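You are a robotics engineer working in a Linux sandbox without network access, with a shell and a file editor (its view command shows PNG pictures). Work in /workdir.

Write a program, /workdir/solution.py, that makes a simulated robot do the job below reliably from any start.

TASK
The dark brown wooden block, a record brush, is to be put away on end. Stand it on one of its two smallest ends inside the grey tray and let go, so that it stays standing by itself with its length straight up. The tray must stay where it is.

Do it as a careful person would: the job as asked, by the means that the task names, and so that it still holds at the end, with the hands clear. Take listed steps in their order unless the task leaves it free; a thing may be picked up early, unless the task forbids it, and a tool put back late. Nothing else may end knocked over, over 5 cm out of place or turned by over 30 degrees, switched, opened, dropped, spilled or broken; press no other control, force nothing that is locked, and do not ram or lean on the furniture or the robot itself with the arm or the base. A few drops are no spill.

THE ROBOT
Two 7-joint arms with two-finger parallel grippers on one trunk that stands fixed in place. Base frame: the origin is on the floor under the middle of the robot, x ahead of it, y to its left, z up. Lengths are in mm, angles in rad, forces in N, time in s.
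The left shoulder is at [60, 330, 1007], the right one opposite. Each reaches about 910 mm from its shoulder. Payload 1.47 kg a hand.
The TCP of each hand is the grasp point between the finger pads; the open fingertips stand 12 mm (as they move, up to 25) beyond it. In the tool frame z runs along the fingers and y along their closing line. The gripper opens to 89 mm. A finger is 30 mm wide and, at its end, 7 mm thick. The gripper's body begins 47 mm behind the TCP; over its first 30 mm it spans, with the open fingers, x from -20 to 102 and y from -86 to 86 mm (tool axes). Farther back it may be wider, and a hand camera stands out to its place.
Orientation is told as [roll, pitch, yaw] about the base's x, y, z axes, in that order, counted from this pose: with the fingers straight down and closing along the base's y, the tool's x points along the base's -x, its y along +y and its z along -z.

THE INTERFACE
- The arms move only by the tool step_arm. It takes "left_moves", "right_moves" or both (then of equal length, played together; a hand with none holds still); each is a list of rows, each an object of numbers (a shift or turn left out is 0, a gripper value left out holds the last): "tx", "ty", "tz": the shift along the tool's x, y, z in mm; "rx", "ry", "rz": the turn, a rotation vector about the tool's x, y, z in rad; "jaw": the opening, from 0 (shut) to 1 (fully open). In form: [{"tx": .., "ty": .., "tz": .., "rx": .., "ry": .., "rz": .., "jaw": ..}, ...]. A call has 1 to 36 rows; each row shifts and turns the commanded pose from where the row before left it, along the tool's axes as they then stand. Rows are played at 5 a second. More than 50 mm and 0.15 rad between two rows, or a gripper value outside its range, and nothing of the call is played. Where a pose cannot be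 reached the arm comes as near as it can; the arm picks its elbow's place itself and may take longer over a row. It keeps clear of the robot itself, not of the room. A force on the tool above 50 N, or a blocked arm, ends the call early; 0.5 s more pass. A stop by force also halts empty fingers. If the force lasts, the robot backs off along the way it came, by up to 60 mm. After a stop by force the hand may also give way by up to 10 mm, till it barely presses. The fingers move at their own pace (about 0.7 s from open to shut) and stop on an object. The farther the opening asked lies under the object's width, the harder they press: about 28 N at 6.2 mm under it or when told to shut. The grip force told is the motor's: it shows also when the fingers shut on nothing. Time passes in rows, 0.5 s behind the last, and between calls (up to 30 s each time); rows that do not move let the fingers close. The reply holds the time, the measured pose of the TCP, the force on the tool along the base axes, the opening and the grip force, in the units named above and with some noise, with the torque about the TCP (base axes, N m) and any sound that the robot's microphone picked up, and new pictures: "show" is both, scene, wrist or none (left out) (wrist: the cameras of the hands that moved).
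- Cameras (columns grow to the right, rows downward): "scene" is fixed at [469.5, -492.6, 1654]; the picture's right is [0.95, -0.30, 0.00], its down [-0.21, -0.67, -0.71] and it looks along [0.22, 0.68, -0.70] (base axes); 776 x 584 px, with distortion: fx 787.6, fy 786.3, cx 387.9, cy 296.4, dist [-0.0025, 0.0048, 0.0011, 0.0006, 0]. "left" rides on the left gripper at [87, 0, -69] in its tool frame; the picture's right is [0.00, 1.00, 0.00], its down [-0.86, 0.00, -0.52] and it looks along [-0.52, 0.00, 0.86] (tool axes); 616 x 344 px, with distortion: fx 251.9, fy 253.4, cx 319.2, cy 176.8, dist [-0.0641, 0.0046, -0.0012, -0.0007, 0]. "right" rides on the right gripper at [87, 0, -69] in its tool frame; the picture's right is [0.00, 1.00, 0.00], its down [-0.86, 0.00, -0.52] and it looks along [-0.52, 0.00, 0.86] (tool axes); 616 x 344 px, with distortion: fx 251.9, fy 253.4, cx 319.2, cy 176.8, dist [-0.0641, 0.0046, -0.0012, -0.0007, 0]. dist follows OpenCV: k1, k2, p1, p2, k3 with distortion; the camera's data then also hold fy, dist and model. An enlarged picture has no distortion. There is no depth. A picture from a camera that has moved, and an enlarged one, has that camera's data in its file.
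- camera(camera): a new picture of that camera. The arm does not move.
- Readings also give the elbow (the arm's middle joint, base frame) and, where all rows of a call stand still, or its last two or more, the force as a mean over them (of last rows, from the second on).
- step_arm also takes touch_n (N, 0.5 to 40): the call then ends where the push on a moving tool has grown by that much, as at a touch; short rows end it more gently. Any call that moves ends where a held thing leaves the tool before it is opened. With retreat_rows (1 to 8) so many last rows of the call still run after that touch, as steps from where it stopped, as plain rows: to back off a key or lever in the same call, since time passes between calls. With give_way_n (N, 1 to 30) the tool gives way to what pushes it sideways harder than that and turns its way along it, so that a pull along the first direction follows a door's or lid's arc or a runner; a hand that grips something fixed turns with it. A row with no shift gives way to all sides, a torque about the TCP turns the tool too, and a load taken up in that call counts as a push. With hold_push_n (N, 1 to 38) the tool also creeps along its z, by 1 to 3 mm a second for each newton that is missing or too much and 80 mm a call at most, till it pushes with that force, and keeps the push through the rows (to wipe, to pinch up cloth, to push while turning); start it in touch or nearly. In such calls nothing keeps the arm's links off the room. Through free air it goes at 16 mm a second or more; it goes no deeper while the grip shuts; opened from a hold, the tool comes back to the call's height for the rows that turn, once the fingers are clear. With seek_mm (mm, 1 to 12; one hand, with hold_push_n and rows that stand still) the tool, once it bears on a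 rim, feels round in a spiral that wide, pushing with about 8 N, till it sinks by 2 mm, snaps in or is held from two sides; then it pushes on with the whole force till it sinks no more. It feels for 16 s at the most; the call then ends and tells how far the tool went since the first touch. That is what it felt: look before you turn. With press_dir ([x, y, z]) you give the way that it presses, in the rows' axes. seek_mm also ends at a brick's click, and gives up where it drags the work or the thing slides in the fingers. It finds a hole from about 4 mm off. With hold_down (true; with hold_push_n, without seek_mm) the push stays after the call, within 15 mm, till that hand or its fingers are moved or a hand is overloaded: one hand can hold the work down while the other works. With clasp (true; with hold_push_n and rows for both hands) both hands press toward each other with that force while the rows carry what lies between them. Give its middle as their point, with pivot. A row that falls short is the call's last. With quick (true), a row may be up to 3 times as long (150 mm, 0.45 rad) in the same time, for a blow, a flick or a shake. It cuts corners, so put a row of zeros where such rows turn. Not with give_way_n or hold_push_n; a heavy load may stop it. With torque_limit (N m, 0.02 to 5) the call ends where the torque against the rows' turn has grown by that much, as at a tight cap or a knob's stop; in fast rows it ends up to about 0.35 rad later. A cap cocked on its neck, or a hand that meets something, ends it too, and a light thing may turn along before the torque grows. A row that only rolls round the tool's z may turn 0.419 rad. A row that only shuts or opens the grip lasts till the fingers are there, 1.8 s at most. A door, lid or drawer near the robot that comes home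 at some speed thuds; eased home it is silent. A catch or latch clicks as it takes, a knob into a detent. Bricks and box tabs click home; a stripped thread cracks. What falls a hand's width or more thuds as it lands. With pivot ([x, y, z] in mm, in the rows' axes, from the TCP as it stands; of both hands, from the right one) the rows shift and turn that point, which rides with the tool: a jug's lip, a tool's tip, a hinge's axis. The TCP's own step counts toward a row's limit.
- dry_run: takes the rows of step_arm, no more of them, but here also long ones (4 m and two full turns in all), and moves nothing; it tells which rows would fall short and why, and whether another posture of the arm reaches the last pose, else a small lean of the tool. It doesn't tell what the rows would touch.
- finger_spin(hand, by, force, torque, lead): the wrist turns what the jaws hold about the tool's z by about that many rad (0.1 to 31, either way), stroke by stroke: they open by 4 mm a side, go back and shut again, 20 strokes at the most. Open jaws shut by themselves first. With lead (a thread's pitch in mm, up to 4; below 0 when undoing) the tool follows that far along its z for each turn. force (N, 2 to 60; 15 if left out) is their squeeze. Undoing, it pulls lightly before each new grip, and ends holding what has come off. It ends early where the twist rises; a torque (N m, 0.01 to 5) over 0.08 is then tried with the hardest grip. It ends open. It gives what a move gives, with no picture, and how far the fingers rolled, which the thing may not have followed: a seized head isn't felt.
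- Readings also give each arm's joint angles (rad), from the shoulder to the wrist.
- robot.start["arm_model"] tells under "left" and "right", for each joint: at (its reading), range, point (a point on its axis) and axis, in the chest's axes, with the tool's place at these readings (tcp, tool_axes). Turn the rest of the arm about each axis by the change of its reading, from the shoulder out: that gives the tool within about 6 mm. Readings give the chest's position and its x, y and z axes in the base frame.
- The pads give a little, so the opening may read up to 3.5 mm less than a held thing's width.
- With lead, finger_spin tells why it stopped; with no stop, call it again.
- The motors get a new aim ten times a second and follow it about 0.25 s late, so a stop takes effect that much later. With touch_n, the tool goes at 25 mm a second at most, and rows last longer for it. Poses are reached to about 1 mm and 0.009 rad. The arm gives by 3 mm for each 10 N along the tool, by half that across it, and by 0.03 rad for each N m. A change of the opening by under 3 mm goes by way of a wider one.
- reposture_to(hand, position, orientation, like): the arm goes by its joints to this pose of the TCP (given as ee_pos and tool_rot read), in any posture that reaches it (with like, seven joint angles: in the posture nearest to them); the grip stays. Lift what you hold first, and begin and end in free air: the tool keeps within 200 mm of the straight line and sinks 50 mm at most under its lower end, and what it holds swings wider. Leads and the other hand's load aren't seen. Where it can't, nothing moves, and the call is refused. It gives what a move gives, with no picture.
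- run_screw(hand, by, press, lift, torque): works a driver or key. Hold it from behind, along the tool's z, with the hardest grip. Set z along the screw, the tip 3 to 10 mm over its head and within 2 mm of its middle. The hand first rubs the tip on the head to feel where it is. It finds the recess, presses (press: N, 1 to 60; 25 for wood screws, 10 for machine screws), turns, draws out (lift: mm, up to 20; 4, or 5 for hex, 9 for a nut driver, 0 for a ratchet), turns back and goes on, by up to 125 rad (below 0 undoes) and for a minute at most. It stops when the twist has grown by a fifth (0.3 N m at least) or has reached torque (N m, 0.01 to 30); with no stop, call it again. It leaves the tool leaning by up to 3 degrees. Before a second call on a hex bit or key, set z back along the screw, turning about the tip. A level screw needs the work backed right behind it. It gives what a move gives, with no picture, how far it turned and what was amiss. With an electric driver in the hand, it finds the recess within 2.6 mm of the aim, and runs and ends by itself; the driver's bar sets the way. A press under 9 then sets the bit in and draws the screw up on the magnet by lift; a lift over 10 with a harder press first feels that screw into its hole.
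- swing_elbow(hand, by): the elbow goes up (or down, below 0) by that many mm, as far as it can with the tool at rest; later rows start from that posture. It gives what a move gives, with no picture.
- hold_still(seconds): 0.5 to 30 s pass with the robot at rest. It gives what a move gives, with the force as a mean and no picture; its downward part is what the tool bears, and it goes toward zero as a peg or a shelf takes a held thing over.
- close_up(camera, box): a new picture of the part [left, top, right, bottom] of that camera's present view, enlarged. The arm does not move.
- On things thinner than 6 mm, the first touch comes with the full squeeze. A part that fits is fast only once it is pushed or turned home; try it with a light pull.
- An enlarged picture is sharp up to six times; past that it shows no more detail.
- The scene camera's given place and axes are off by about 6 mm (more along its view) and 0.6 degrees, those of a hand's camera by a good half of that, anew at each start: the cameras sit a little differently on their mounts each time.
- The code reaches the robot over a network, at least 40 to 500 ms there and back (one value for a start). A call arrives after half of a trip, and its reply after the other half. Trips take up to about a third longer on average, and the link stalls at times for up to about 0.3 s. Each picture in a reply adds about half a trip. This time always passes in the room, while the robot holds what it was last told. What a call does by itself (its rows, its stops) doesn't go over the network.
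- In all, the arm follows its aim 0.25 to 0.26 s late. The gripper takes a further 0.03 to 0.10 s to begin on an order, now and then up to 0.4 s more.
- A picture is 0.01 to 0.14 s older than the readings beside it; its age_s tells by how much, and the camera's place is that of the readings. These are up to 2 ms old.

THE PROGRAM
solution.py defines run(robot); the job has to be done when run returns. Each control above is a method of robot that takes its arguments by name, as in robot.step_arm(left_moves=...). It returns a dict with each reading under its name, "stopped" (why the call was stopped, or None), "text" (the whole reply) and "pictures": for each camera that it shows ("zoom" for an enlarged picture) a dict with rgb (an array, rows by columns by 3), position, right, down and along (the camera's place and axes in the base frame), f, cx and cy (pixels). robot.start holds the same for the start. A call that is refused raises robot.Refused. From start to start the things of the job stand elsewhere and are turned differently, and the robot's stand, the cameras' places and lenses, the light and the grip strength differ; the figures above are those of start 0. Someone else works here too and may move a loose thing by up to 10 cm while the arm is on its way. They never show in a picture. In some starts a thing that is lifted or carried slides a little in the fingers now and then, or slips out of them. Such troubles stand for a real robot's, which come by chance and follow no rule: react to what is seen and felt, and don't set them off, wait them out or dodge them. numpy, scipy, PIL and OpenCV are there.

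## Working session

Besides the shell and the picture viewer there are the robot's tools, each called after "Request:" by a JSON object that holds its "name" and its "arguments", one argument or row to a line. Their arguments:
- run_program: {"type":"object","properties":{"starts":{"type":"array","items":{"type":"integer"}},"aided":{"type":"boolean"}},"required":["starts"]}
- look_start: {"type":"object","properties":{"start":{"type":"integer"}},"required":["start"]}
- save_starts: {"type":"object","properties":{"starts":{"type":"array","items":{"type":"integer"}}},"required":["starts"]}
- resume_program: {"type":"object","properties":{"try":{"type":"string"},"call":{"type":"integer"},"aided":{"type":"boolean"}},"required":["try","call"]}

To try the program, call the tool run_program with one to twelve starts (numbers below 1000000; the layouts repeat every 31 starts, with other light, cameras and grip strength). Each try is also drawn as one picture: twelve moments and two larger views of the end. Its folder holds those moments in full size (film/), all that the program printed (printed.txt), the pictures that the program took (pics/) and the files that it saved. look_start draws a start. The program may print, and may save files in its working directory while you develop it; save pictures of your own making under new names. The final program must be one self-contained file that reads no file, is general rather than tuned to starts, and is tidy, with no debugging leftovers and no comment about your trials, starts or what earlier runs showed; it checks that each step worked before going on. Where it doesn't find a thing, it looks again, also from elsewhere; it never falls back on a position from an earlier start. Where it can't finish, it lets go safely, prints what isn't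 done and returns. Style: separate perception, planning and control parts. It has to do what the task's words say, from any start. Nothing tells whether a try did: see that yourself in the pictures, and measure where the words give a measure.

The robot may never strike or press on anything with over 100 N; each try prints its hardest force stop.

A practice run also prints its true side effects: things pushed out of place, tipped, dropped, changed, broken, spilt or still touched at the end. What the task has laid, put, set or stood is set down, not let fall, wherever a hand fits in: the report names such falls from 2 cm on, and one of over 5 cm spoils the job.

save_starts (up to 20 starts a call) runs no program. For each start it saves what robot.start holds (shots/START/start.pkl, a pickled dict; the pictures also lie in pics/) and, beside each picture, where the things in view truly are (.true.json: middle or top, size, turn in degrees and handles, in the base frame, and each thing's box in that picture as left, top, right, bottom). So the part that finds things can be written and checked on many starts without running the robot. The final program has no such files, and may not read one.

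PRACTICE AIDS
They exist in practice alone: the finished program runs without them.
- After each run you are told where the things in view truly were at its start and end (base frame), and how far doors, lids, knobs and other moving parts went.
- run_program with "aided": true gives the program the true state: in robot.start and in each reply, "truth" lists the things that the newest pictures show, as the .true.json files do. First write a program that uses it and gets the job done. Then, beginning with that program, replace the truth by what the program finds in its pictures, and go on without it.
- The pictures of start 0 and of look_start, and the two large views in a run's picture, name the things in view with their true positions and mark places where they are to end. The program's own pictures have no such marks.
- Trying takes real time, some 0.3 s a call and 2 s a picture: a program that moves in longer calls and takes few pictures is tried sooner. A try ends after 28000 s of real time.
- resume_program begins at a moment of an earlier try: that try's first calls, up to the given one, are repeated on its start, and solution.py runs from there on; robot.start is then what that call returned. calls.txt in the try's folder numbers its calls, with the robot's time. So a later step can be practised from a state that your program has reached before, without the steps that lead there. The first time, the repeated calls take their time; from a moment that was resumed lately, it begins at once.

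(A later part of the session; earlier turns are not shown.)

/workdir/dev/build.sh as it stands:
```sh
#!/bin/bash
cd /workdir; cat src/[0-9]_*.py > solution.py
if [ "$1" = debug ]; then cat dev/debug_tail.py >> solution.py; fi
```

```bash
cd /workdir; cat src/3_perception.py
```

```text
def in_tray(tray, points, margin=0.0):
    return box_distance(to_local(tray, points)[..., :2], TRAY_HALF[:2]) < -margin


def ground(tray, points):
    """The height of what bears things under the points: the tray's floor or the desk."""
    return tray[2, 3] - TRAY_HALF[2] + TRAY_FLOOR * in_tray(tray, points)


def settled(brush, tray):
    """The pose nearest to the given one in which the brush rests flat on one of its faces."""
    axis = np.abs(brush[2, :3]).argmax()
    upward = brush[:3, axis] * np.sign(brush[2, axis])
    rotation = turn(unit(np.cross(upward, UP)) * np.arccos(min(1.0, upward[2]))) @ brush[:3, :3]
    return pose(rotation, [*brush[:2, 3], ground(tray, brush[:3, 3]) + BRUSH_HALF[axis]])


def propped(brush, tray):
    """Whether the brush is clearly tilted or raised, as when it rests on an edge or on a wall."""
    distance, angle = gap_between(brush, settled(brush, tray))
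    corners = to_world(brush, BRUSH_SHAPE)
    sunk = (ground(tray, corners) - corners[:, 2]).max()
    return (angle > 0.15 or distance > 18.0) and sunk < 8.0


def resting_guesses(views, tray):
    """Poses, lying and standing, in which a brush could show as the brown patches in the views."""
    guesses = []
    for view in views:
        for pixels, (attitude, height, turns) in product(view.blobs("brush"), RESTING):
            middle, _ = level_guess(view, pixels, tray[2, 3] - TRAY_HALF[2] + height)
            middle, yaw = level_guess(view, pixels, ground(tray, middle) + height)
            area = len(pixels) * view.mm_per_pixel(middle) ** 2
            if 400 < area < 14000 and np.linalg.norm(middle - tray[:3, 3]) < 700:
                guesses += [pose(turn(UP * (yaw + k * np.pi / 6)) @ attitude, middle)
                            for k in range(turns)]
    return guesses


def propped_guesses(brush):
    """Tilted and raised poses that may look like the given flat one."""
    if abs(brush[2, 0]) > 0.7:
        return [brush @ pose(turn(0.2 * side * axis), np.zeros(3))
                for axis, side in product(np.eye(3)[1:], (-1, 1))]
    across = np.cross(UP, brush[:3, 0])
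    tilts = [0.35 * across, -0.35 * across, 0.6 * brush[:3, 0], np.zeros(3)]
    return [pose(turn(tilt) @ brush[:3, :3], brush[:3, 3] + 18.0 * UP) for tilt in tilts]


def find_brush(views, tray, expected=None):
    """The pose of the brush at rest, or None. A flat pose is preferred to a propped one."""
    walls = tray_walls(tray)

    def fits(guesses, freedoms):
        poses = [fit_shape(views, "brush", BRUSH_SHAPE, guess, freedoms, walls) for guess in guesses]
        scored = [(agreement(views, "brush", BRUSH_SHAPE, brush, walls), brush) for brush in poses]
        return sorted(scored, key=lambda fit: -fit[0])

    known = [] if expected is None else [expected]
    flat = fits([settled(brush, tray) for brush in known], SLIDE)
    if not flat or flat[0][0] < 0.7:
        flat = fits([brush for _, brush in flat] + resting_guesses(views, tray), SLIDE)
    if not flat:
        return None
    known = [brush for brush in known if propped(brush, tray)]
    if flat[0][0] > 0.8 and abs(flat[0][1][2, 0]) < 0.7 and not known:
        return flat[0][1]
    likely = [next((brush for _, brush in flat if (abs(brush[2, 0]) > 0.7) == standing), None)
              for standing in (False, True)]
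    guesses = known + [guess for brush in likely if brush is not None
                       for guess in propped_guesses(brush)]
    options = flat[:1]
    for freedoms, starts, doubt in ((SLIDE_AND_RISE, known, 0.0), (FREE, guesses, 0.04)):
        for score, brush in fits(starts, freedoms):
            if not propped(brush, tray):
                options.append((min(score - 0.15, 0.4), settled(brush, tray)))
            elif abs(brush[2, 0]) > 0.9:
                options.append((score, brush))
            else:
                at_wall = tray_gap(tray, to_world(brush, BRUSH_POINTS)).min() < 8.0
                options.append((score - doubt - (0.03 if at_wall else 0.15), brush))
    score, brush = max(options, key=lambda option: option[0])
    return brush if score > 0.35 else None


def pad_freedoms(tool):
    """The motions that flat pads leave a held thing: two slides and a turn in their plane."""
    across, closing, along = tool[:3, :3].T
    return np.array([[*across, 0, 0, 0], [*along, 0, 0, 0], [0, 0, 0, *closing]])


def find_held_brush(view, tool, expected):
    """The rough pose of the brush between the shut fingers, or None."""
    best, best_score = None, 0.35
    for swing, slide in product((0.0, -0.35, 0.35, -0.7, 0.7), (0.0, 20.0)):
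        guess = tool @ pose(turn([0, swing, 0]), np.zeros(3)) @ expected
        brush = fit_shape([view], "brush", BRUSH_SHAPE, shifted(guess, slide * guess[:3, 0]),
                          pad_freedoms(tool), spans=(16, 10, 6, 4, 3, 3, 2, 2))
        score = agreement([view], "brush", BRUSH_SHAPE, brush)
        if score > best_score:
            best, best_score = brush, score + 0.03
        if best_score > 0.75:
            break
    return best


def free_end_box(view, brush):
    """The part of a picture that shows the end of the brush that stands out of the fingers."""
    pixels = view.project(to_world(brush, np.maximum(CORNERS * BRUSH_HALF, [-8, -99, -99])))
    box = np.clip([pixels.min(axis=0) - 8, pixels.max(axis=0) + 8], 0, view.rgb.shape[1::-1])
    return box.astype(int).ravel().tolist()


def edge_plane(view, pixels, normals, span):
    """The normal of the plane through the camera and a straight edge of the brush, or None.

    The shiny rim makes the edge seem to jump where its backdrop changes, so the slope is taken
    only between places with a like backdrop.
    """
    offsets, clear = find_edges(view, "brush", pixels, normals, span)
    if clear.sum() < 25:
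        return None
    pixels, normals, offsets = pixels[clear], normals[clear], offsets[clear]
    stations = pixels @ [-normals[0, 1], normals[0, 0]]
    backdrop = np.log(sample(view.rgb, pixels + (offsets[:, None] + 7) * normals)[:, 0] + 8)
    i, j = np.triu_indices(len(pixels), 1)
    runs = stations[j] - stations[i]
    slopes = (offsets[j] - offsets[i]) / runs
    weights = runs ** 2 * (np.abs(backdrop[j] - backdrop[i]).max(axis=1) < 0.3)
    if weights.sum() < 0.02 * (runs ** 2).sum():
        return None
    order = np.argsort(slopes)
    slope = slopes[order][np.searchsorted(np.cumsum(weights[order]), weights.sum() / 2)]
    line = slope * stations + np.median(offsets - slope * stations)
    if np.median(np.abs(offsets - line)) > 2.5:
        return None
    return np.cross(*view.rays((pixels + line[:, None] * normals)[[0, -1]]))


def brush_axis(view, brush):
    """The direction of the brush's length, from how its long edges converge, or None."""
    points, normals = outline(view, BRUSH_SHAPE, brush, 400)
    pixels = view.project(to_world(brush, points))
    fingers = cv2.dilate(view.silhouettes(view.boxes), np.ones((15, 15), np.uint8))
    bare = (sample(fingers, pixels)[:, 0] == 0) & view.frames(to_world(brush, points))
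    planes = []
    for side in (-1, 1):
        edge = bare & (side * points[:, 1] > 0) & (np.abs(points[:, 0]) < BRUSH_HALF[0] - 9)
        if edge.sum() >= 25:
            planes.append(edge_plane(view, pixels[edge], normals[edge],
                                     4.0 / view.mm_per_pixel(brush[:3, 3])))
    if len(planes) < 2 or any(plane is None for plane in planes):
        return None
    axis = unit(np.cross(*planes))
    return axis * np.sign(axis @ brush[:3, 0])


def refine_hold(view, close_view, tool, rough, expected):
    """The held brush's pose in the tool frame; its expected slant stands unless clearly wrong."""
    axis = brush_axis(close_view, rough)
    axis, doubt = (rough[:3, 0], 0.2) if axis is None else (axis, 0.045)
    x, _, z = axis @ (tool @ expected)[:3, :3]
    swing = -np.arctan2(z, x)
    rotation = (tool @ expected)[:3, :3] @ turn([0.0, swing * (abs(swing) > doubt), 0.0])
    brush = fit_shape([view], "brush", BRUSH_SHAPE, pose(rotation, rough[:3, 3]),
                      pad_freedoms(tool)[:2], spans=(8, 6, 4, 3, 2, 2))
    return np.linalg.inv(tool) @ brush


class DeskMap:
    """The desk's top and the other things that stand on it, carved out of the pictures.

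    Space counts as empty where some picture shows desk, tray or brush behind it.
    """

    CELL, CELLS, LEVELS = 8.0, 150, 13
    WALL_GAP = 62.0

    def __init__(self, tray):
        self.corner = tray[:3, 3] - [*[self.CELL * self.CELLS / 2] * 2, TRAY_HALF[2]]
        cells = np.indices((self.CELLS, self.CELLS, self.LEVELS))
        self.voxels = self.corner + self.CELL * np.moveaxis(cells, 0, -1)
        self.empty = np.zeros(self.voxels.shape[:3], bool)
        self.votes = np.zeros((2, self.CELLS, self.CELLS))
        self.trodden = in_tray(tray, self.voxels[:, :, 0])
        self.inland = self.leeway = self.room = None

    def add(self, views, tray, brush):
        floor = self.voxels[:, :, 0]
        things = [(frame, half + 7) for frame, half in ((tray, TRAY_HALF), (brush, BRUSH_HALF))
                  if frame is not None]
        for view in views:
            known = view.silhouettes(things)
            desk = cv2.medianBlur((view.maps["desk"] > 0.5).astype(np.uint8), 5)
            clear = cv2.erode(desk | known, np.ones((3, 3), np.uint8))
            pixels = view.project(self.voxels)
            self.empty |= view.frames(self.voxels) & (sample(clear, pixels).reshape(self.empty.shape) > 0)
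            seen = view.sees(floor.reshape(-1, 3)).reshape(floor.shape[:2])
            seen &= sample(known, pixels[:, :, 0]) == 0
            wooden = sample(desk, pixels[:, :, 0]) > 0
            self.votes += [seen & wooden, seen & ~wooden]
        if brush is not None:
            self.trodden |= np.linalg.norm(floor[..., :2] - brush[:2, 3], axis=-1) < BRUSH_HALF[1]
        top = self._top(in_tray(tray, floor))
        self.inland, self.leeway = self._depth(top), self._depth(self._workspace(top))
        covered = ndimage.binary_opening(top & ~self.empty[:, :, 0], np.ones((2, 2)))
        covered &= ndimage.binary_dilation(ndimage.binary_opening(covered, np.ones((3, 3))))
        solid = np.maximum.accumulate(~self.empty[:, :, ::-1], axis=2)[:, :, ::-1]
        solid = np.pad(solid & covered[..., None], ((0, 0), (0, 0), (0, 16)))
        solid[0, 0, 0] = True
        self.room = self.CELL * (ndimage.distance_transform_edt(~solid) - 0.5)

    def _top(self, under_tray):
        """The convex outline of the wood that hangs together with the tray's place."""
        wooden, other = self.votes
        likely = self.empty[:, :, 0] & (wooden >= 3 * other)
        labels, _ = ndimage.label(ndimage.binary_opening(likely, iterations=2) | under_tray)
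        sure = ndimage.binary_opening(likely & (wooden >= 2), iterations=2)
        return self._hull(np.argwhere(sure & (labels == labels[under_tray].max()) | self.trodden))

    def _workspace(self, top):
        """The desk's top together with the space in front of the edge that faces the robot."""
        cells, robot = np.argwhere(top), self._index(np.zeros(3))[:2]
        facing = unit(robot - cells[np.linalg.norm(cells - robot, axis=1).argmin()])
        return self._hull(np.concatenate([cells, cells + self.CELLS * facing]))

    def _hull(self, cells):
        hull = cv2.convexHull(cells[:, ::-1].astype(np.int32))
        return cv2.fillConvexPoly(np.zeros((self.CELLS, self.CELLS), np.uint8), hull, 1) > 0

    def _depth(self, region):
        """How far inside a region each cell lies; below zero outside."""
        return self.CELL * (ndimage.distance_transform_edt(region)
                            - ndimage.distance_transform_edt(~region))

    def _index(self, points):
        return np.moveaxis((points - self.corner) / self.CELL, -1, 0)

    def distance(self, points):
        """How far the points are from the other things."""
        return ndimage.map_coordinates(self.room, self._index(points), order=1, mode="nearest")

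    def edge_distance(self, points):
        """How far inside the known part of the desk the points are."""
        return ndimage.map_coordinates(self.inland, self._index(points)[:2], order=1)

    def wall_distance(self, points):
        """How far the points are from a wall, which may stand close behind or beside the desk."""
        cells = self._index(points)[:2]
        return self.WALL_GAP + ndimage.map_coordinates(self.leeway, cells, order=1, mode="nearest")


class Eyes:
    """Turns the robot's replies into views, and keeps what is known of the tray and the desk."""

    def __init__(self, arms):
        self.arms = arms
        self.wood = {}
        self.offsets = {camera: np.zeros(3) for camera in ("scene", *HANDS)}
        self.mounts = {}
        self.finger_views = {hand: [] for hand in HANDS}
        self.tray = None
        self.desk = None
        self.tray_range = np.inf
        self.level_range = 500.0
        self.sight_line = -UP

    def views(self, pictures, readings):
        boxes, spheres = [], []
        for hand in HANDS:
            tool = tool_pose(readings, hand)
            boxes += [(tool @ pose(np.eye(3), middle), half + 1.0)
                      for middle, half in hand_boxes(readings[f"{hand}_grip_width"])]
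            middles, radii = self.arms[hand].spheres(np.array([readings[f"{hand}_joint angles"]]))
            spheres.append((middles[0], radii + 4.0))
        spheres = tuple(map(np.concatenate, zip(*spheres)))
        views = []
        for camera, picture in pictures.items():
            maps, self.wood[camera] = colour_maps(picture["rgb"], self.wood.get(camera))
            view = View(camera, picture, maps, boxes, spheres)
            if camera in HANDS:
                self._calibrate_hand_camera(view, readings)
            view.correct(self.offsets[camera])
            views.append(view)
        return views

    def _calibrate_hand_camera(self, view, readings):
        hand, earlier = view.camera, self.finger_views[view.camera]
        tool, opening = tool_pose(readings, hand), readings[f"{hand}_grip_width"]
        mount = self.mounts.setdefault(hand, to_local(tool, view.nominal))
        view.nominal = to_world(tool, mount[None])[0]
        if len(earlier) < 3 and opening > JAW_SPAN - 2:
            earlier.append((view, tool, opening))
            self.offsets[hand] = finger_offset(earlier)

    def locate_tray(self, views):
        """Find the tray anew; at first it also tells the desk's height."""
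        tray = find_tray(views)
        if tray is None:
            return False
        if self.tray is not None:
            tray = shifted(tray, (self.tray[2, 3] - tray[2, 3]) * UP)
            tray = fit_shape(views, "tray", TRAY_SHAPE, tray, SLIDE)
        self.tray, self.tray_range = tray, np.inf
        self._align_scene_camera(views)
        self.desk = self.desk or DeskMap(tray)
        return True

    def track_tray(self, views, boxes=()):
        """Refine the tray's pose by near views; False if they show that it has left its place."""
        showing = [view for view in views if self._shown(view, boxes) > 0.3]
        if not showing:
            return True
        view = min(showing, key=lambda view: np.linalg.norm(self.tray[:3, 3] - view.position))
        distance = np.linalg.norm(self.tray[:3, 3] - view.position)
        gauge = distance < self.level_range and self._shown(view, boxes) > 0.7
        tray = fit_shape([view], "tray", TRAY_SHAPE, self.tray, SLIDE_AND_RISE if gauge else SLIDE,
                         boxes, spans=(10, 6, 4, 3, 3, 2))
        if agreement([view], "tray", TRAY_SHAPE, tray, boxes) < 0.45:
            return False
        if view.camera in HANDS and distance < 1.3 * self.tray_range:
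            self.tray, self.tray_range = tray, min(distance, self.tray_range)
            self.sight_line = tray[:3, 3] - view.position
            self.level_range = distance if gauge else self.level_range
            self._align_scene_camera(views)
        return gap_between(tray, self.tray)[0] < 8.0 + 0.01 * distance

    def gauge_level(self, view, brush):
        """Correct the desk's height by the size of the resting brush in a near view."""
        distance, walls = np.linalg.norm(brush[:3, 3] - view.position), tray_walls(self.tray)
        fitted = fit_shape([view], "brush", BRUSH_SHAPE, brush, SLIDE_AND_RISE, walls,
                           spans=(6, 4, 3, 3, 2, 2))
        rise = fitted[2, 3] - brush[2, 3]
        if (distance > min(self.level_range, 200.0) or abs(rise) > 12.0 or propped(brush, self.tray)
                or agreement([view], "brush", BRUSH_SHAPE, fitted, walls) < 0.75):
            return brush
        self.tray = shifted(self.tray, rise * self.sight_line / self.sight_line[2])
        self.level_range = distance
        return fitted

    def _shown(self, view, boxes=()):
        """The share of the tray's outline that a view shows."""
        points = to_world(self.tray, outline(view, TRAY_SHAPE, self.tray)[0])
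        return view.sees(points, boxes).mean()

    def _align_scene_camera(self, views):
        for view in views:
            if view.camera == "scene" and self._shown(view) > 0.6:
                tray = fit_shape([view], "tray", TRAY_SHAPE, self.tray, SLIDE)
                if agreement([view], "tray", TRAY_SHAPE, tray) > 0.5:
                    self.offsets["scene"] += view.axes @ (self.tray[:3, 3] - tray[:3, 3])
                    view.correct(self.offsets["scene"])
```

```bash
cd /workdir; cat src/4_planning.py
```

```text
# =============================================================================================
# Planning
# =============================================================================================

HOVER = 45.0
FLOOR_GAP = 4.0
HOLDING = 2 * BRUSH_HALF[1]
NARROW = 46.0
RELEASED = 70.0
LEVEL_TOOL = np.array([[0.0, 0.0, 1.0], [0.0, -1.0, 0.0], [1.0, 0.0, 0.0]])

# The brush stands on its wood alone, so it is set down leaning a little towards its cloth side.
UPRIGHT = turn([0.0, 0.026, 0.0]) @ -np.eye(3)[::-1]

# How far the brush could slide down and still hang in the fingers; carries leave room for that.
SAG = 42.0

# Heights of the load over the desk, at the start of a carry and from halfway on, with their costs.
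CARRY_HEIGHTS = {(14, 14): 0.0, (35, 85): 0.3, (85, 85): 0.9, (35, 125): 2.0, (125, 125): 2.6,
                 (165, 165): 4.0}


@dataclass
class Grasp:
    """Where a hand meets the brush: to pinch it with a hold, or to press on it and draw it along."""
    hand: str
    tool: np.ndarray
    opening: float
    joints: np.ndarray
    hold: np.ndarray = None
    draw: np.ndarray = None


@dataclass
class Carry:
    """Tool poses that bring the held brush over its goal, and the tool's pose down at the goal."""
    path: np.ndarray
    goal: np.ndarray
    upright: bool


def tight(gap, ample, least):
    """A cost that grows as a gap shrinks below the ample, and is infinite below the least."""
    return np.where(gap < least, np.inf, 4.0 * ramp(gap, ample, least) ** 2)


def headed(heading):
    return turn(np.multiply.outer(heading, UP))


def slanted(heading, slant):
    """Tool rotations with the fingers along a heading, slanted down, and the camera on top."""
    return headed(heading) @ turn(np.multiply.outer(slant, [0.0, 1.0, 0.0])) @ LEVEL_TOOL


def bearing(origin, points):
    return np.arctan2(points[..., 1] - origin[1], points[..., 0] - origin[0])


def hand_gaps(gap, tools, openings):
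    """For each tool pose with its opening, the least gap that any point of the hand leaves."""
    gaps = np.empty(len(tools))
    for opening in np.unique(openings):
        for part in np.array_split(np.flatnonzero(openings == opening), len(tools) // 1000 + 1):
            gaps[part] = gap(to_world(tools[part], hand_points(opening))).min(axis=1)
    return gaps


def pad_contact(hold):
    """The area of a pad that lies on the held brush."""
    middle, half = hand_boxes(HOLDING)[0]
    spots = middle + half * np.array(list(product(np.linspace(-1, 1, 15), [0], np.linspace(-1, 1, 15))))
    touching = box_distance(to_local(hold, spots)[:, ::2], BRUSH_HALF[::2]) < 0
    return 4 * half[0] * half[2] * touching.mean()


def turning_path(start, end, long_way):
    """Poses from start to end that swing the fingers over and roll about them, either way round."""
    shares = np.linspace(0, 1, 19)[:, None]
    normal = np.cross(start[:3, 2], end[:3, 2])
    swing = unit(normal) * np.arctan2(np.linalg.norm(normal), start[:3, 2] @ end[:3, 2])
    roll = rotvec_of((turn(swing) @ start[:3, :3]).T @ end[:3, :3])[2]
    roll -= long_way * np.copysign(2 * np.pi, roll)
    rotations = turn(shares * swing) @ start[:3, :3] @ turn(shares * roll * UP)
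    return pose(rotations, start[:3, 3] + shares * (end[:3, 3] - start[:3, 3])), abs(roll)


class Pinches:
    """The ways to pinch the brush, in a frame with x from the held end along it and z up.

    Each table gives the values of one choice and what they cost. The slant is that of the fingers
    against the brush's length, the skew their angle to it seen from above, the depth how far from
    the end they hold, and the rise how much higher than they could.
    """

    SLANTS = {38: 0.0, 32: 0.15, 45: 0.2, 27: 0.5, 55: 1.3, 70: 1.6, 88: 1.8}
    SKEWS = {skew: (skew / 32) ** 2 for skew in range(-48, 49, 6)}
    DEPTHS = {22: 0.0, 14: 0.3, 30: 0.3, 6: 0.9, -2: 1.7, 50: 1.8}
    RISES = {0: 0.0, 6: 0.4, 12: 1.1}
    OPENINGS = {JAW_SPAN: 0.0, 72: 0.03, 60: 0.06, 52: 0.09, NARROW: 0.12}

    def __init__(self):
        tables = (self.SLANTS, self.SKEWS, self.DEPTHS, self.RISES, self.OPENINGS)
        costs = np.array(list(product(*(table.values() for table in tables)))).sum(axis=1)
        slant, skew, depth, rise, openings = np.array(list(product(*tables)), float).T
        slant, skew, side = np.radians(slant), np.radians(skew), np.copysign(1, skew)
        height = FINGER_HALF_WIDTH * np.cos(slant) + fingertip_reach(HOLDING) * np.sin(slant)
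        height += FLOOR_GAP + rise - BRUSH_HALF[2]
        front = fingertip_reach(openings) * np.cos(slant) + FINGER_HALF_WIDTH * np.sin(slant)
        span = HOLDING / np.cos(skew) + (depth + front) * np.abs(np.tan(skew))
        corner = np.outer(side, [0, BRUSH_HALF[1], 0]) - [BRUSH_HALF[0], 0, 0]
        from_corner = np.einsum("nij,jn->ni", headed(skew), [depth, -side * span / 2, height])
        tools = pose(slanted(skew, slant), corner + from_corner)
        square = pose(slanted(0 * skew, slant), np.c_[depth - BRUSH_HALF[0], 0 * depth, height])
        fits = span < openings
        gaps = np.zeros(len(tools))
        gaps[fits] = hand_gaps(lambda points: box_distance(points, BRUSH_HALF), tools[fits],
                               openings[fits])
        costs += tight(gaps, 11.0, 2.0)
        keep = np.isfinite(costs)
        self.tools, self.holds = tools[keep], np.linalg.inv(square[keep])
        self.skews, self.openings, self.costs = skew[keep], openings[keep], costs[keep]


class Planner:
    """Chooses grasps and ways within reach and clear of everything that the eyes know of."""

    def __init__(self, arms, eyes):
        self.arms, self.eyes, self.pinches = arms, eyes, Pinches()
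        self.failed = []

    @property
    def desk_height(self):
        return self.eyes.tray[2, 3] - TRAY_HALF[2]

    def _room_on_desk(self, points):
        return np.minimum(tray_gap(self.eyes.tray, points), self.eyes.desk.distance(points) - 4.0)

    def room(self, points):
        """How far the points are from the tray's rim, the other things and the room's walls."""
        return np.minimum(self._room_on_desk(points), self.eyes.desk.wall_distance(points))

    def _room_over_ground(self, points):
        over = points[..., 2] - ground(self.eyes.tray, points)
        return np.minimum(self.room(points), 6.0 * over)

    def _reach_cost(self, hand, tools):
        return tight(self.arms[hand].slack(tools), 45.0, 3.0)

    def _posture_cost(self, hand, joints):
        """The cost of postures for links near things and for joints near their limits."""
        arm = self.arms[hand]
        middles, radii = arm.spheres(joints.reshape(-1, 7))
        gap = np.minimum(self._room_on_desk(middles), middles[..., 2] - self.desk_height)
        wrist = slice(-arm.WRIST_SPHERES, None)
        gap[:, wrist] = np.minimum(gap[:, wrist], self.eyes.desk.wall_distance(middles[:, wrist]) + 5)
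        gap -= radii
        spare = np.minimum(joints - arm.low, arm.high - joints).min(axis=-1)
        return tight(gap.min(axis=1).reshape(spare.shape), 30.0, 0.0) + tight(spare, 0.3, 0.07)

    def lookout(self, hand, point, rotation=None):
        """A tool pose from which the hand's camera has the point in view, and a posture for it."""
        arm = self.arms[hand]
        heading = bearing(arm.shoulder, point)
        if rotation is None:
            rotation = slanted(heading, np.radians(42))
        position = np.r_[point[:2] - 120.0 * headed(heading)[:2, 0], self.desk_height + 190.0]
        tools = pose(rotation, position - np.outer(np.arange(0, 400, 20.0), headed(heading)[:, 0]))
        tool = tools[np.argmax(arm.slack(tools) > 50.0), None]
        return tool[0], arm.solve(tool, arm.elbow_up(tool))[0][0]

    def can_glide(self, grasp, tool, joints, brush):
        """Whether the hand can go straight from where it is to above the grasp, and on down."""
        hover = shifted(grasp.tool, HOVER * UP)
        path = subdivide([tool, hover], 15.0, 0.15)
        points = to_world(path, hand_points(grasp.opening))
        gap = np.minimum(self.room(points), box_distance(to_local(brush, points), BRUSH_HALF))
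        path = np.concatenate([path, grasp.tool[None]])
        postures, miss = self.arms[grasp.hand].follow(path[None], joints)
        planned = self._posture_cost(grasp.hand, grasp.joints[None])[0]
        return (gap.min() > 4.0 and miss[0] < 2.0 and gap_between(tool, hover)[1] < 0.7
                and self._posture_cost(grasp.hand, postures).max() < planned + 2.0)

    def grasp(self, brush, hands, working, tool):
        """The best grasp of the brush, or None; one that the working hand is near is preferred."""
        best, best_cost = None, np.inf
        for hand, frame in product(hands, self._pinch_frames(brush)):
            tools = frame @ self.pinches.tools
            costs = self.pinches.costs + self._reach_cost(hand, tools)
            costs[(self.pinches.skews != 0) & (frame[2, 2] < 0.7)] = np.inf
            costs[tools[:, 2, 2] > -0.3] = np.inf
            costs += self._history_cost(tools, tool if hand == working else None)
            order = np.argsort(costs)
            for batch in np.array_split(order, len(order) // 150):
                batch = batch[costs[batch] < best_cost]
                if len(batch):
                    cost, grasp = self._best_pinch(hand, frame, batch, costs[batch], best_cost)
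                    if cost < best_cost:
                        best, best_cost = grasp, cost
        return best

    def _history_cost(self, tools, present):
        """The cost of tool poses for a change of hand or place, and for having failed before."""
        costs, failures = 2.0, np.zeros(len(tools))
        if present is not None:
            distance, angle = gap_between(shifted(tools, HOVER * UP), present)
            costs = 0.5 * ramp(angle, 0.03, 0.4) + 0.3 * ramp(distance, 3.0, 15.0)
        for failed in self.failed:
            distance, angle = gap_between(tools, failed)
            failures += ramp(distance + 50.0 * angle, 24.0, 6.0)
        return np.where(failures < 1.5, costs + 1.5 * failures, np.inf)

    @staticmethod
    def _pinch_frames(brush):
        """The brush's frames for either end and each side, as far as they suit its attitude."""
        frames = [brush @ pose(headed(end) @ turn([side * np.pi / 2, 0, 0]), np.zeros(3))
                  for end, side in product((0, np.pi), range(4))]
        return [frame for frame in frames if frame[2, 2] > 0.6 or frame[2, 0] < -0.8]

    def _best_pinch(self, hand, frame, batch, costs, bound):
        arm, tools = self.arms[hand], frame @ self.pinches.tools[batch]
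        openings, holds = self.pinches.openings[batch], self.pinches.holds[batch]
        gaps = np.minimum(hand_gaps(self._room_over_ground, tools, openings),
                          hand_gaps(self._room_over_ground, tools, np.full(len(tools), HOLDING)))
        before, after = to_world(frame, BRUSH_POINTS), to_world(tools @ holds, BRUSH_POINTS)
        swept = np.minimum(self.room(after), self.room((before + after) / 2)).min(axis=1)
        present = self.room(before).min()
        costs = costs + tight(gaps, 12.0, 1.5) + tight(swept - min(present, 11.0), 0.0, -8.0)
        costs[swept < min(present - 1.0, 2.0)] = np.inf
        top = np.argsort(costs)[:16]
        top = top[costs[top] < bound]
        if not len(top):
            return np.inf, None
        joints, miss = arm.solve(tools[top], arm.elbow_up(tools[top]))
        costs = np.where(miss < 1.5, costs[top] + self._posture_cost(hand, joints), np.inf)
        i = costs.argmin()
        return costs[i], Grasp(hand, tools[top[i]], openings[top[i]], joints[i], holds[top[i]])

    def drag(self, brush, hands, working, tool):
        """A way to draw the lying brush to a better place under shut fingertips, or None."""
        top = brush[:3, 3] + UP * (np.abs(brush[2, 1:3]) @ BRUSH_HALF[1:])
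        along, slant, aside = np.array(list(product((0, -22, 22, -42, 42), (0.35, 0.55, 0.8, 1.1),
                                                    (0.0, -0.4, 0.4)))).T
        spots = top + np.outer(along, brush[:3, 0])
        tip = np.array([-FINGER_HALF_WIDTH, 0.0, fingertip_reach(0.0)])
        options = []
        for hand in hands:
            arm, draw = self.arms[hand], self._draw(hand, brush)
            rotations = slanted(bearing(arm.shoulder, spots) + aside, slant)
            tools = pose(rotations, spots - rotations @ tip)
            if draw is None or abs(brush[2, 0]) > 0.6:
                continue
            joints, miss = arm.solve(tools, arm.elbow_up(tools))
            costs = (np.abs(along) / 40 + np.abs(aside) + np.abs(slant - 0.8)
                     + self._posture_cost(hand, joints) + np.where(miss < 1.5, 0.0, np.inf)
                     + self._history_cost(tools, tool if hand == working else None))
            for place in (tools, shifted(tools, draw)):
                gaps = hand_gaps(self._room_over_ground, place, np.zeros(len(tools)))
                costs += self._reach_cost(hand, place) + tight(gaps, 8.0, 1.5)
            i = costs.argmin()
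            options.append((costs[i], Grasp(hand, tools[i], NARROW, joints[i], draw=draw)))
        cost, best = min(options, key=lambda option: option[0], default=(np.inf, None))
        return best if np.isfinite(cost) else None

    def _draw(self, hand, brush):
        """The shift that brings the brush into easier reach and away from things, or None."""
        lengths, headings = np.array(list(product((18, 40, 70), np.radians(range(0, 360, 20))))).T
        draws = lengths[:, None] * headed(headings)[:, :, 0]
        ends = shifted(brush, draws)
        points, present = to_world(ends, BRUSH_POINTS), to_world(brush, BRUSH_POINTS)
        swept = np.min([self.room(present + share * (points - present)).min(axis=1)
                        for share in np.linspace(0.2, 1.0, 9)], axis=0)
        stretch = np.linalg.norm(ends[:, :3, 3] - self.arms[hand].shoulder, axis=1)
        costs = (np.maximum(stretch - 800.0, 0) / 25 + lengths / 100
                 + tight(self.room(points).min(axis=1), 25.0, 3.0)
                 + tight(self.eyes.desk.edge_distance(points).min(axis=1), 50.0, 0.0))
        costs[swept < min(self.room(present).min(), 3.0)] = np.inf
        return draws[costs.argmin()] if np.isfinite(costs.min()) else None

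    def carries(self, hand, tool, joints, hold):
        """Carries of the held brush, best first: to stand it up if the hold allows, else to lay it."""
        if pad_contact(hold) > 300.0 or (tool @ hold)[2, 0] < -0.7:
            yield from self._carries(hand, tool, joints, hold, *self._standing_places(hand))
        yield from self._carries(hand, tool, joints, hold, *self._lying_places(hand, tool @ hold))

    def _standing_places(self, hand):
        """Upright poses of the brush in the tray, and their costs."""
        tray = self.eyes.tray
        outward = bearing(self.arms[hand].shoulder, tray[:3, 3])
        aside, nearer = np.array(list(product(np.radians(np.arange(-70, 71, 10)), (0, 12, 24)))).T
        spots = tray[:3, 3] - np.outer(nearer, headed(outward)[:, 0])
        spots[:, 2] = ground(tray, spots) + BRUSH_HALF[0]
        return pose(headed(outward + aside) @ UPRIGHT, spots), 0.3 * aside ** 2 + nearer / 40

    def _lying_places(self, hand, brush):
        """Poses in which the brush would lie easy to grip, and their costs."""
        steps = np.arange(-180, 181, 20.0)
        x, y, aside = np.array(list(product(steps, steps, (-0.35, 0.0, 0.35)))).T
        spots = brush[:3, 3] + np.c_[x, y, 0 * x]
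        spots[:, 2] = ground(self.eyes.tray, spots) + BRUSH_HALF[2]
        goals = pose(headed(bearing(self.arms[hand].shoulder, spots) + aside), spots)
        points = to_world(goals, BRUSH_POINTS)
        regrasps = goals @ self.pinches.tools[self.pinches.costs.argmin()]
        return goals, (np.hypot(x, y) / 100 + 2 * self._reach_cost(hand, regrasps)
                       + tight(self.room(points).min(axis=1), 40.0, 12.0)
                       + tight(self.eyes.desk.edge_distance(points).min(axis=1), 50.0, 10.0))

    def _carries(self, hand, tool, joints, hold, goals, costs):
        """The best few carries to the goals, which are poses of the brush."""
        ends = goals @ np.linalg.inv(hold)
        distance, angle = gap_between(ends, tool)
        costs = costs + self._reach_cost(hand, ends) + 0.4 * angle + distance / 300
        good = np.argsort(costs)[:60]
        costs[good] += tight(hand_gaps(self._room_over_ground, ends[good],
                                       np.full(len(good), RELEASED)), 20.0, 3.0)
        options = []
        for i, long_way in product(good[np.argsort(costs[good])][:16], (False, True)):
            path, roll = turning_path(tool, ends[i], long_way)
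            if roll < 4.4 and np.isfinite(costs[i]):
                cost, path = self._lifted(path, hold)
                options.append((costs[i] + cost + 0.1 * roll,
                                Carry(path, ends[i], goals[i, 2, 0] < -0.7)))
        if not options:
            return []
        postures, miss = self.arms[hand].follow(
            np.array([[*carry.path, carry.goal] for _, carry in options]), joints)
        strain = self._posture_cost(hand, postures[:, 1:]).max(axis=1)
        costs = np.where(miss < 2.0, strain + [cost for cost, _ in options], np.inf)
        return [options[i][1] for i in np.argsort(costs)[:6] if np.isfinite(costs[i])]

    def _lifted(self, path, hold):
        """A path raised till the hand and the brush, even if that sags, pass over everything."""
        brush, hand = to_world(path @ hold, BRUSH_POINTS), to_world(path, hand_points(HOLDING))
        lowest = np.minimum(brush[..., 2].min(axis=1), hand[..., 2].min(axis=1))
        load = np.concatenate([brush - SAG * UP, hand], axis=1)
        best_cost, best = np.inf, path
        for (first, later), cost in CARRY_HEIGHTS.items():
            if cost < best_cost:
                heights = self.desk_height + np.interp(np.linspace(0, 2, len(path)), (0, 1),
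                                                       (first, later))
                lifts = np.outer(np.maximum(heights, lowest[0]) - lowest, UP)
                gaps = self.room(load + lifts[:, None]).min(axis=1)
                cost += tight(gaps.min() - min(gaps[0], 12.0), 0.0, -8.0)
                if gaps.min() > 3.0 and cost < best_cost:
                    best_cost, best = cost, shifted(path, lifts)
        return best_cost, best
```

```bash
cd /workdir; cat src/5_control.py; cat dev/sabotage.py dev/sab.sh
```

```text
# =============================================================================================
# Control
# =============================================================================================

class Setback(Exception):
    """A step did not work; the job may go on from a fresh look."""


class Impasse(Exception):
    """The job cannot be finished."""


def rows_along(poses):
    """The rows of step_arm that lead from each pose to the next."""
    steps = np.linalg.inv(poses[:-1]) @ poses[1:]
    numbers = np.c_[steps[:, :3, 3], rotvec_of(steps[:, :3, :3])].round(5).tolist()
    return [dict(zip(("tx", "ty", "tz", "rx", "ry", "rz"), row)) for row in numbers]


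def same_place(a, b):
    """Whether two poses of the brush agree, whichever end and side they count from."""
    return np.linalg.norm(a[:3, 3] - b[:3, 3]) < 8.0 and abs(a[:3, 0] @ b[:3, 0]) > np.cos(0.12)


class Body:
    """The robot's controls in terms of poses; it keeps the newest readings."""

    def __init__(self, robot):
        self.robot = robot
        self.readings = dict(robot.start)
        self.knocks = 0

    def tool(self, hand):
        return tool_pose(self.readings, hand)

    def joints(self, hand):
        return np.array(self.readings[f"{hand}_joint angles"])

    def opening(self, hand):
        return self.readings[f"{hand}_grip_width"]

    def _play(self, hand, rows, **options):
        """Play rows; the reason is returned if they were stopped."""
        for first in range(0, len(rows), 36):
            reply = self.robot.step_arm(**{f"{hand}_moves": rows[first:first + 36]}, **options)
            self.readings.update(reply)
            if reply["stopped"]:
                return reply["stopped"]
        return None

    def _rows(self, hand, poses, step, angle):
        tool = self.tool(hand)
        return rows_along(np.concatenate([tool[None], subdivide([tool, *poses], step, angle)]))

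    def can_follow(self, hand, poses):
        rows = self._rows(hand, poses, 150.0, 0.45)
        return "fall short" not in self.robot.dry_run(**{f"{hand}_moves": rows})["text"]

    def move(self, hand, poses, step=20.0):
        """Go through the poses and come to rest at the last."""
        stopped = self._play(hand, self._rows(hand, poses, step, 0.14) + [{"tz": 0.0}] * 2)
        if stopped:
            self.knocks += "left the tool" not in stopped
            raise Setback(f"a move was {stopped}")
        if gap_between(self.tool(hand), poses[-1])[0] > 8.0:
            raise Setback("the arm fell short of a pose")

    def feel_along(self, hand, poses, step, force=3.0):
        """Go through the poses in short steps; True if a touch ended the way."""
        return self._play(hand, self._rows(hand, poses, step, 0.05), touch_n=force) is not None

    def set_jaws(self, hand, opening):
        """Open or shut the fingers gently."""
        start, end = max(self.opening(hand), HOLDING), max(opening, HOLDING - 8.0)
        stages = np.linspace(start, end, int(abs(end - start) / 8.0) + 2)[1:]
        rows = [{"jaw": min(1.0, width / JAW_SPAN)} for width in (*stages, opening)]
        self._play(hand, rows + [{"tz": 0.0}])

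    def reposture(self, hand, tool, joints):
        orientation = Rotation.from_matrix(tool[:3, :3] @ TOOL_AT_ZERO).as_euler("xyz")
        reply = self.robot.reposture_to(hand=hand, position=tool[:3, 3].tolist(),
                                        orientation=orientation.tolist(), like=joints.tolist())
        self.readings.update(reply)
        if reply["stopped"]:
            self.knocks += 1
            raise Setback(f"a change of posture was {reply['stopped']}")
        self.move(hand, [tool])

    def pictures(self, cameras):
        return {camera: self.robot.camera(camera=camera)["pictures"][camera] for camera in cameras}

    def close_up(self, camera, box):
        return {camera: self.robot.close_up(camera=camera, box=box)["pictures"]["zoom"]}


class Job:
    """Finds the brush, picks it up, stands it in the tray and checks each of these steps."""

    ATTEMPTS = 25
    KNOCKS = 3

    def __init__(self, robot):
        self.robot, self.body = robot, Body(robot)
        self.arms = {hand: ArmModel(robot.start, hand) for hand in HANDS}
        self.eyes = Eyes(self.arms)
        self.planner = Planner(self.arms, self.eyes)
        self.hands = []    # the hands that stand free to work at the tray
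        self.hand = None   # the one that is at work
        self.brush = None  # the brush's pose when it was last seen at rest
        self.hold = None   # its pose in the tool frame while it is held
        self.trail = []    # the way that it has been carried since it last had support

    def do(self):
        self.survey()
        for attempt in range(self.ATTEMPTS):
            try:
                if attempt > 0:
                    self.let_go()
                    self.find_brush(everywhere=True)
                self.pick_up()
                if self.put_down():
                    self.let_go()
                    if self.stands_in_tray():
                        return
            except (Setback, self.robot.Refused) as setback:
                if self.body.knocks >= self.KNOCKS:
                    raise Impasse("something unseen is in the arm's way") from setback
                print(f"Trying again: {setback}")
        raise Impasse("it did not work in many attempts")

    # ----- looking -----

    def look(self, cameras):
        """New views from the cameras; they also serve to keep track of the tray."""
        views = self.eyes.views(self.body.pictures(cameras), self.body.readings)
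        load = [] if self.hold is None else [(self.body.tool(self.hand) @ self.hold, BRUSH_HALF)]
        if self.eyes.tray is not None and not self.eyes.track_tray(views, load):
            others = [camera for camera in ("scene", *self.hands) if camera not in cameras]
            self.eyes.locate_tray(views + self.eyes.views(self.body.pictures(others),
                                                          self.body.readings))
        return views

    def survey(self):
        """Find the tray, the hands that stand free to work at it, the brush and the clutter."""
        views = self.eyes.views(self.robot.start["pictures"], self.body.readings)
        for pan in (0.0, 0.4, -0.8, None):
            if self.eyes.locate_tray(views):
                break
            if pan is None:
                raise Impasse("the tray was not found")
            for hand in HANDS:
                tool = self.body.tool(hand)
                self.body.move(hand, [pose(headed(pan) @ tool[:3, :3], tool[:3, 3] + 25.0 * UP)])
            views = self.look(("scene", *HANDS))
        for hand in HANDS:
            ends = np.array([self.body.tool(hand)[:3, 3], self.eyes.tray[:3, 3]])
            if np.ptp(bearing(self.arms[hand].shoulder, ends)) < np.radians(50):
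                self.hands.append(hand)
        self.hands = self.hands or [self.nearest_hand(self.eyes.tray[:3, 3], HANDS)]
        self.brush = find_brush(views, self.eyes.tray)
        self.eyes.desk.add(views, self.eyes.tray, self.brush)
        if self.brush is None:
            self.search()

    def find_brush(self, everywhere=False):
        """Find the brush anew: with the working hand's camera, with all, or from elsewhere."""
        if self.hand is not None and not everywhere:
            views = self.look([self.hand])
            brush = find_brush(views, self.eyes.tray, self.brush)
            if brush is not None:
                self.brush = self.eyes.gauge_level(views[0], brush)
                return
        if not self.spot_brush():
            self.search()

    def spot_brush(self):
        """Look for the brush with all cameras, and bring the map of the desk up to date."""
        views = self.look(("scene", *self.hands))
        brush = find_brush(views, self.eyes.tray, self.brush)
        self.eyes.desk.add(views, self.eyes.tray, brush)
        if brush is not None:
            self.brush = brush
        return brush is not None

    def search(self):
        """Look down on the brush's last place and on places all round the tray."""
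        around = [[0, 0, 0], [0, -200, 0], [0, 200, 0], [200, 0, 0], [-200, 0, 0]]
        places = [] if self.brush is None else [self.brush[:3, 3]]
        for place in places + list(to_world(self.eyes.tray, np.array(around, float))):
            hand = self.nearest_hand(place, self.hands)
            self.take_over(hand, *self.planner.lookout(hand, place))
            if self.spot_brush():
                return
        raise Impasse("the brush was not found")

    def holding(self):
        return self.hold is not None and self.body.opening(self.hand) > HOLDING - 10.0

    def hold_has_changed(self, cameras=()):
        """See how the brush sits in the fingers now; True if it has slid or turned there."""
        if not self.holding():
            raise Setback("the brush has slipped out of the hand")
        tool, view = self.body.tool(self.hand), self.look([self.hand, *cameras])[0]
        rough = find_held_brush(view, tool, self.hold)
        if rough is None:
            return False
        picture = self.body.close_up(self.hand, free_end_box(view, rough))
        close_view = self.eyes.views(picture, self.body.readings)[0]
        earlier, self.hold = self.hold, refine_hold(view, close_view, tool, rough, self.hold)
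        distance, angle = gap_between(earlier, self.hold)
        return distance > 10.0 or angle > 0.01

    def stands_in_tray(self):
        self.find_brush(everywhere=True)
        corners = to_world(self.brush, CORNERS * BRUSH_HALF)
        return abs(self.brush[2, 0]) > 0.995 and in_tray(self.eyes.tray, corners, TRAY_WALL).all()

    # ----- getting into place -----

    def nearest_hand(self, point, hands):
        return min(hands, key=lambda hand: np.linalg.norm(point - self.arms[hand].shoulder))

    def rise(self, hand):
        """Bring a hand up to where it can swing freely."""
        tool = self.body.tool(hand)
        rise = self.planner.desk_height + 190.0 - tool[2, 3]
        if rise > 10.0:
            inward = -headed(bearing(self.arms[hand].shoulder, tool[:3, 3]))[:, 0]
            self.body.move(hand, [shifted(tool, min(rise, HOVER) * UP),
                                  shifted(tool, rise * UP + 40.0 * inward)], step=30.0)

    def park(self, hand):
        """Rest a hand in front of its own shoulder, its camera turned towards the tray."""
        arm, start = self.arms[hand], tool_pose(self.robot.start, hand)
        ahead = headed(np.copysign(0.17, -arm.shoulder[1]))[:2, 0]
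        place = np.r_[arm.shoulder[:2] + 320.0 * ahead, self.planner.desk_height + 280.0]
        tool = pose(headed(bearing(place, self.eyes.tray[:3, 3]) / 2) @ start[:3, :3], place)
        if gap_between(self.body.tool(hand), tool)[0] > 20.0:
            self.rise(hand)
            joints, _ = arm.solve(tool[None], self.robot.start[f"{hand}_joint angles"])
            self.body.reposture(hand, tool, joints[0])

    def take_over(self, hand, tool, joints):
        """Make this the working hand and bring it to a high pose, the other out of its way."""
        for other in self.hands:
            if other != hand:
                self.park(other)
        self.hand = hand
        self.rise(hand)
        self.body.reposture(hand, tool, joints)

    # ----- picking up -----

    def pick_up(self):
        """Close in on the brush, looking and planning anew after every move, and grip it."""
        for _ in range(12):
            grasp = self.choose_grasp()
            if not self.hover_over(grasp):
                continue
            if grasp.draw is not None:
                self.drag(grasp)
            elif self.straddle(grasp):
                return self.pinch(grasp)
        raise Setback("the hand did not get round the brush")

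    def choose_grasp(self):
        """The best pinch, else a way to draw the brush nearer, else the same after another look."""
        for _ in range(3):
            scene = self.brush, self.hands, self.hand, self.body.tool(self.hand or self.hands[0])
            grasp = self.planner.grasp(*scene) or self.planner.drag(*scene)
            if grasp is not None:
                return grasp
            self.search()
        raise Impasse("it lies where no hand can get at it")

    def hover_over(self, grasp):
        """Go towards the place over a grasp; True if the last look was taken from about there."""
        tool, hover = self.body.tool(grasp.hand), shifted(grasp.tool, HOVER * UP)
        if grasp.hand != self.hand or not self.planner.can_glide(
                grasp, tool, self.body.joints(self.hand), self.brush):
            self.take_over(grasp.hand, *self.planner.lookout(grasp.hand, grasp.tool[:3, 3],
                                                             grasp.tool[:3, :3]))
            self.find_brush(everywhere=True)
            return False
        if abs(self.body.opening(self.hand) - grasp.opening) > 2.0:
            self.body.set_jaws(self.hand, grasp.opening)
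        if self.body.feel_along(self.hand, [hover], 5.0, force=5.0):
            self.planner.failed.append(grasp.tool)
            self.body.move(self.hand, [tool], step=10.0)
            self.find_brush(everywhere=True)
            return False
        self.body.move(self.hand, [hover])
        distance, angle = gap_between(tool, hover)
        if distance > 12.0 or angle > 0.15:
            self.find_brush()
            return False
        return True

    def drag(self, grasp):
        """Press the shut fingertips lightly on the brush and draw it along."""
        before = self.brush
        self.body.set_jaws(self.hand, 0.0)
        touched = self.body.feel_along(self.hand, [shifted(grasp.tool, -9.0 * UP)], 2.0, force=4.0)
        tool = self.body.tool(self.hand)
        if touched and tool[2, 3] - grasp.tool[2, 3] < 9.0:
            self.body.feel_along(self.hand, [shifted(tool, grasp.draw - 0.7 * UP)], 4.0, force=12.0)
            self.brush = shifted(before, self.body.tool(self.hand)[:3, 3] - tool[:3, 3])
        self.body.move(self.hand, [shifted(self.body.tool(self.hand), HOVER * UP)], step=10.0)
        self.body.set_jaws(self.hand, grasp.opening)
        self.find_brush()
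        if same_place(self.brush, before):
            self.planner.failed.append(grasp.tool)

    def straddle(self, grasp):
        """Lower the fingers round the brush; False if it turns out not to lie between them."""
        touched = self.body.feel_along(self.hand, [grasp.tool], 3.0)
        tool = self.body.tool(self.hand)
        if not touched or tool[2, 3] - grasp.tool[2, 3] < 9.0:
            self.body.move(self.hand, [shifted(tool, FLOOR_GAP * UP) if touched else grasp.tool])
            seen = find_brush(self.look([self.hand]), self.eyes.tray, self.brush)
            if seen is None or same_place(seen, self.brush):
                return True
        self.planner.failed.append(grasp.tool)
        self.body.move(self.hand, [shifted(grasp.tool, HOVER * UP)], step=10.0)
        self.find_brush()
        return False

    def pinch(self, grasp):
        self.body.set_jaws(self.hand, 0.0)
        width = self.body.opening(self.hand)
        if not HOLDING - 7.0 < width < HOLDING + 4.0:
            self.planner.failed.append(grasp.tool)
            self.body.set_jaws(self.hand, grasp.opening)
            raise Setback(f"the fingers stopped {width:.0f} mm apart, not flat on the brush")
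        self.hold, self.trail = grasp.hold, []

    # ----- putting down -----

    def put_down(self):
        """Stand the brush in the tray, or else lay it down for a better grip; True if it stands."""
        for _ in range(10):
            carry = self.choose_carry()
            if self.carry_along(carry) and self.lower():
                return carry.upright
        raise Setback("the brush does not keep still in the fingers")

    def choose_carry(self):
        for carry in self.planner.carries(self.hand, self.body.tool(self.hand),
                                          self.body.joints(self.hand), self.hold):
            if self.body.can_follow(self.hand, [*carry.path, carry.goal]):
                return carry
        raise Setback("no way was found to carry the brush")

    def carry_along(self, carry):
        """Lift the brush and bring it over its goal; False if the brush or the tray has shifted."""
        tray = self.eyes.tray
        for leg in (carry.path[:1], carry.path[1:]):
            tool = self.body.tool(self.hand)
            distance, angle = gap_between(tool, leg[-1])
            if distance > 2.0 or angle > 0.015:
                self.trail = [*(self.trail or [shifted(tool, -10.0 * UP)]), *leg]
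                self.body.move(self.hand, leg)
                if self.hold_has_changed(["scene"]) or gap_between(tray, self.eyes.tray)[0] > 12.0:
                    return False
        return True

    def lower(self):
        """Bring the held brush down till something bears it; False if that comes amiss."""
        tool = self.body.tool(self.hand)
        corners = to_world(tool @ self.hold, CORNERS * BRUSH_HALF)
        drop = (corners[:, 2] - ground(self.eyes.tray, corners)).min()
        if not (drop > 12.0 and self.body.feel_along(self.hand, [shifted(tool, (8 - drop) * UP)], 4.0)
                or self.body.feel_along(self.hand, [shifted(tool, (-20 - drop) * UP)], 1.0)):
            raise Setback("the brush met no support")
        early = self.body.tool(self.hand)[2, 3] - (tool[2, 3] - drop)
        if self.hold_has_changed() or early > 18.0:
            return False
        self.trail = []
        return True

    def let_go(self):
        """Open the fingers and draw the hand back and up; a load goes back to its support first."""
        if self.hand is None:
            return
        if self.holding():
            if self.trail:
                self.body.feel_along(self.hand, self.trail[::-1], 3.0)
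            self.brush = self.body.tool(self.hand) @ self.hold
            self.body.set_jaws(self.hand, RELEASED)
        self.hold, tool = None, self.body.tool(self.hand)
        if tool[2, 3] < self.planner.desk_height + 140.0:
            back = shifted(tool, -60.0 * tool[:3, 2])
            self.body.move(self.hand, [back, shifted(back, 35.0 * (UP - tool[:3, 2]))], step=12.0)
        if self.body.opening(self.hand) < HOLDING:
            self.body.set_jaws(self.hand, JAW_SPAN)


def run(robot):
    job = Job(robot)
    try:
        job.do()
        print("Done: the brush stands on end in the tray.")
    except (Impasse, Setback, robot.Refused) as reason:
        print(f"Not done: the brush does not stand in the tray, because {reason}.")
        try:
            job.let_go()
        except (Setback, robot.Refused) as trouble:
            print(f"The hand could not be drawn clear: {trouble}")


# ---- dev only: fault injection ----
def SABOTAGE(undo, job, say):
    import os, re
    cwd = os.getcwd(); m = re.search(r"start(\d+)", cwd)
    start = int(m.group(1)) if m else None
    say("cwd %s start %s" % (cwd, start))
    mode = MODES.get(start, MODES.get(None))
    say("MODE %s" % (mode,))
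    if mode is None: return
    f0 = Job.carry_along; done = []
    if len(mode) > 2:   # forced drags: before, after the fault
        want = list(mode[2:]); mode = mode[:2]; g0 = Planner.grasp; d0 = Job.drag
        def grasp(self, *a): return None if want[len(done)] > 0 else g0(self, *a)
        def drag(self, g): want[len(done)] -= 1; return d0(self, g)
        Planner.grasp = grasp; undo.append((Planner, "grasp", g0)); Job.drag = drag; undo.append((Job, "drag", d0))
    def carry_along(self, carry):
        if done or not carry.upright or mode[0] is None: return f0(self, carry)
        kind, value = mode
        if kind == "drop":
            self.body.move(self.hand, carry.path[:value + 1])
            done.append(1)
            self.body._play(self.hand, [{"jaw": 0.5}, {"tz": 0.0}, {"tz": 0.0}, {"tz": 0.0}])
            self.body._play(self.hand, [{"jaw": 0.0}, {"tz": 0.0}, {"tz": 0.0}, {"tz": 0.0}])
            say("SABOTAGE dropped at %s" % (self.body.tool(self.hand) @ self.hold)[:3, 3])
            raise Setback("sabotage")
        if not f0(self, carry): return False
        done.append(1)
        tool = self.body.tool(self.hand); B = tool @ self.hold
        if kind == "lean":
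            B2 = B @ pose(turn([0, np.radians(value), 0]), np.zeros(3))
        elif kind == "side":
            B2 = B @ pose(turn([0, 0, np.radians(value)]), np.zeros(3))
        elif kind == "shift":
            B2 = shifted(B, np.array([*value, 0.0]))
        self.body.move(self.hand, [B2 @ np.linalg.inv(self.hold)])
        say("SABOTAGE %s %s" % (kind, value))
        return True
    Job.carry_along = carry_along; undo.append((Job, "carry_along", f0))
#!/bin/bash
# sab.sh 'MODES dict'
cd /workdir; dev/build.sh debug; cat dev/sabotage.py >> solution.py; echo "MODES = $1" >> solution.py
```

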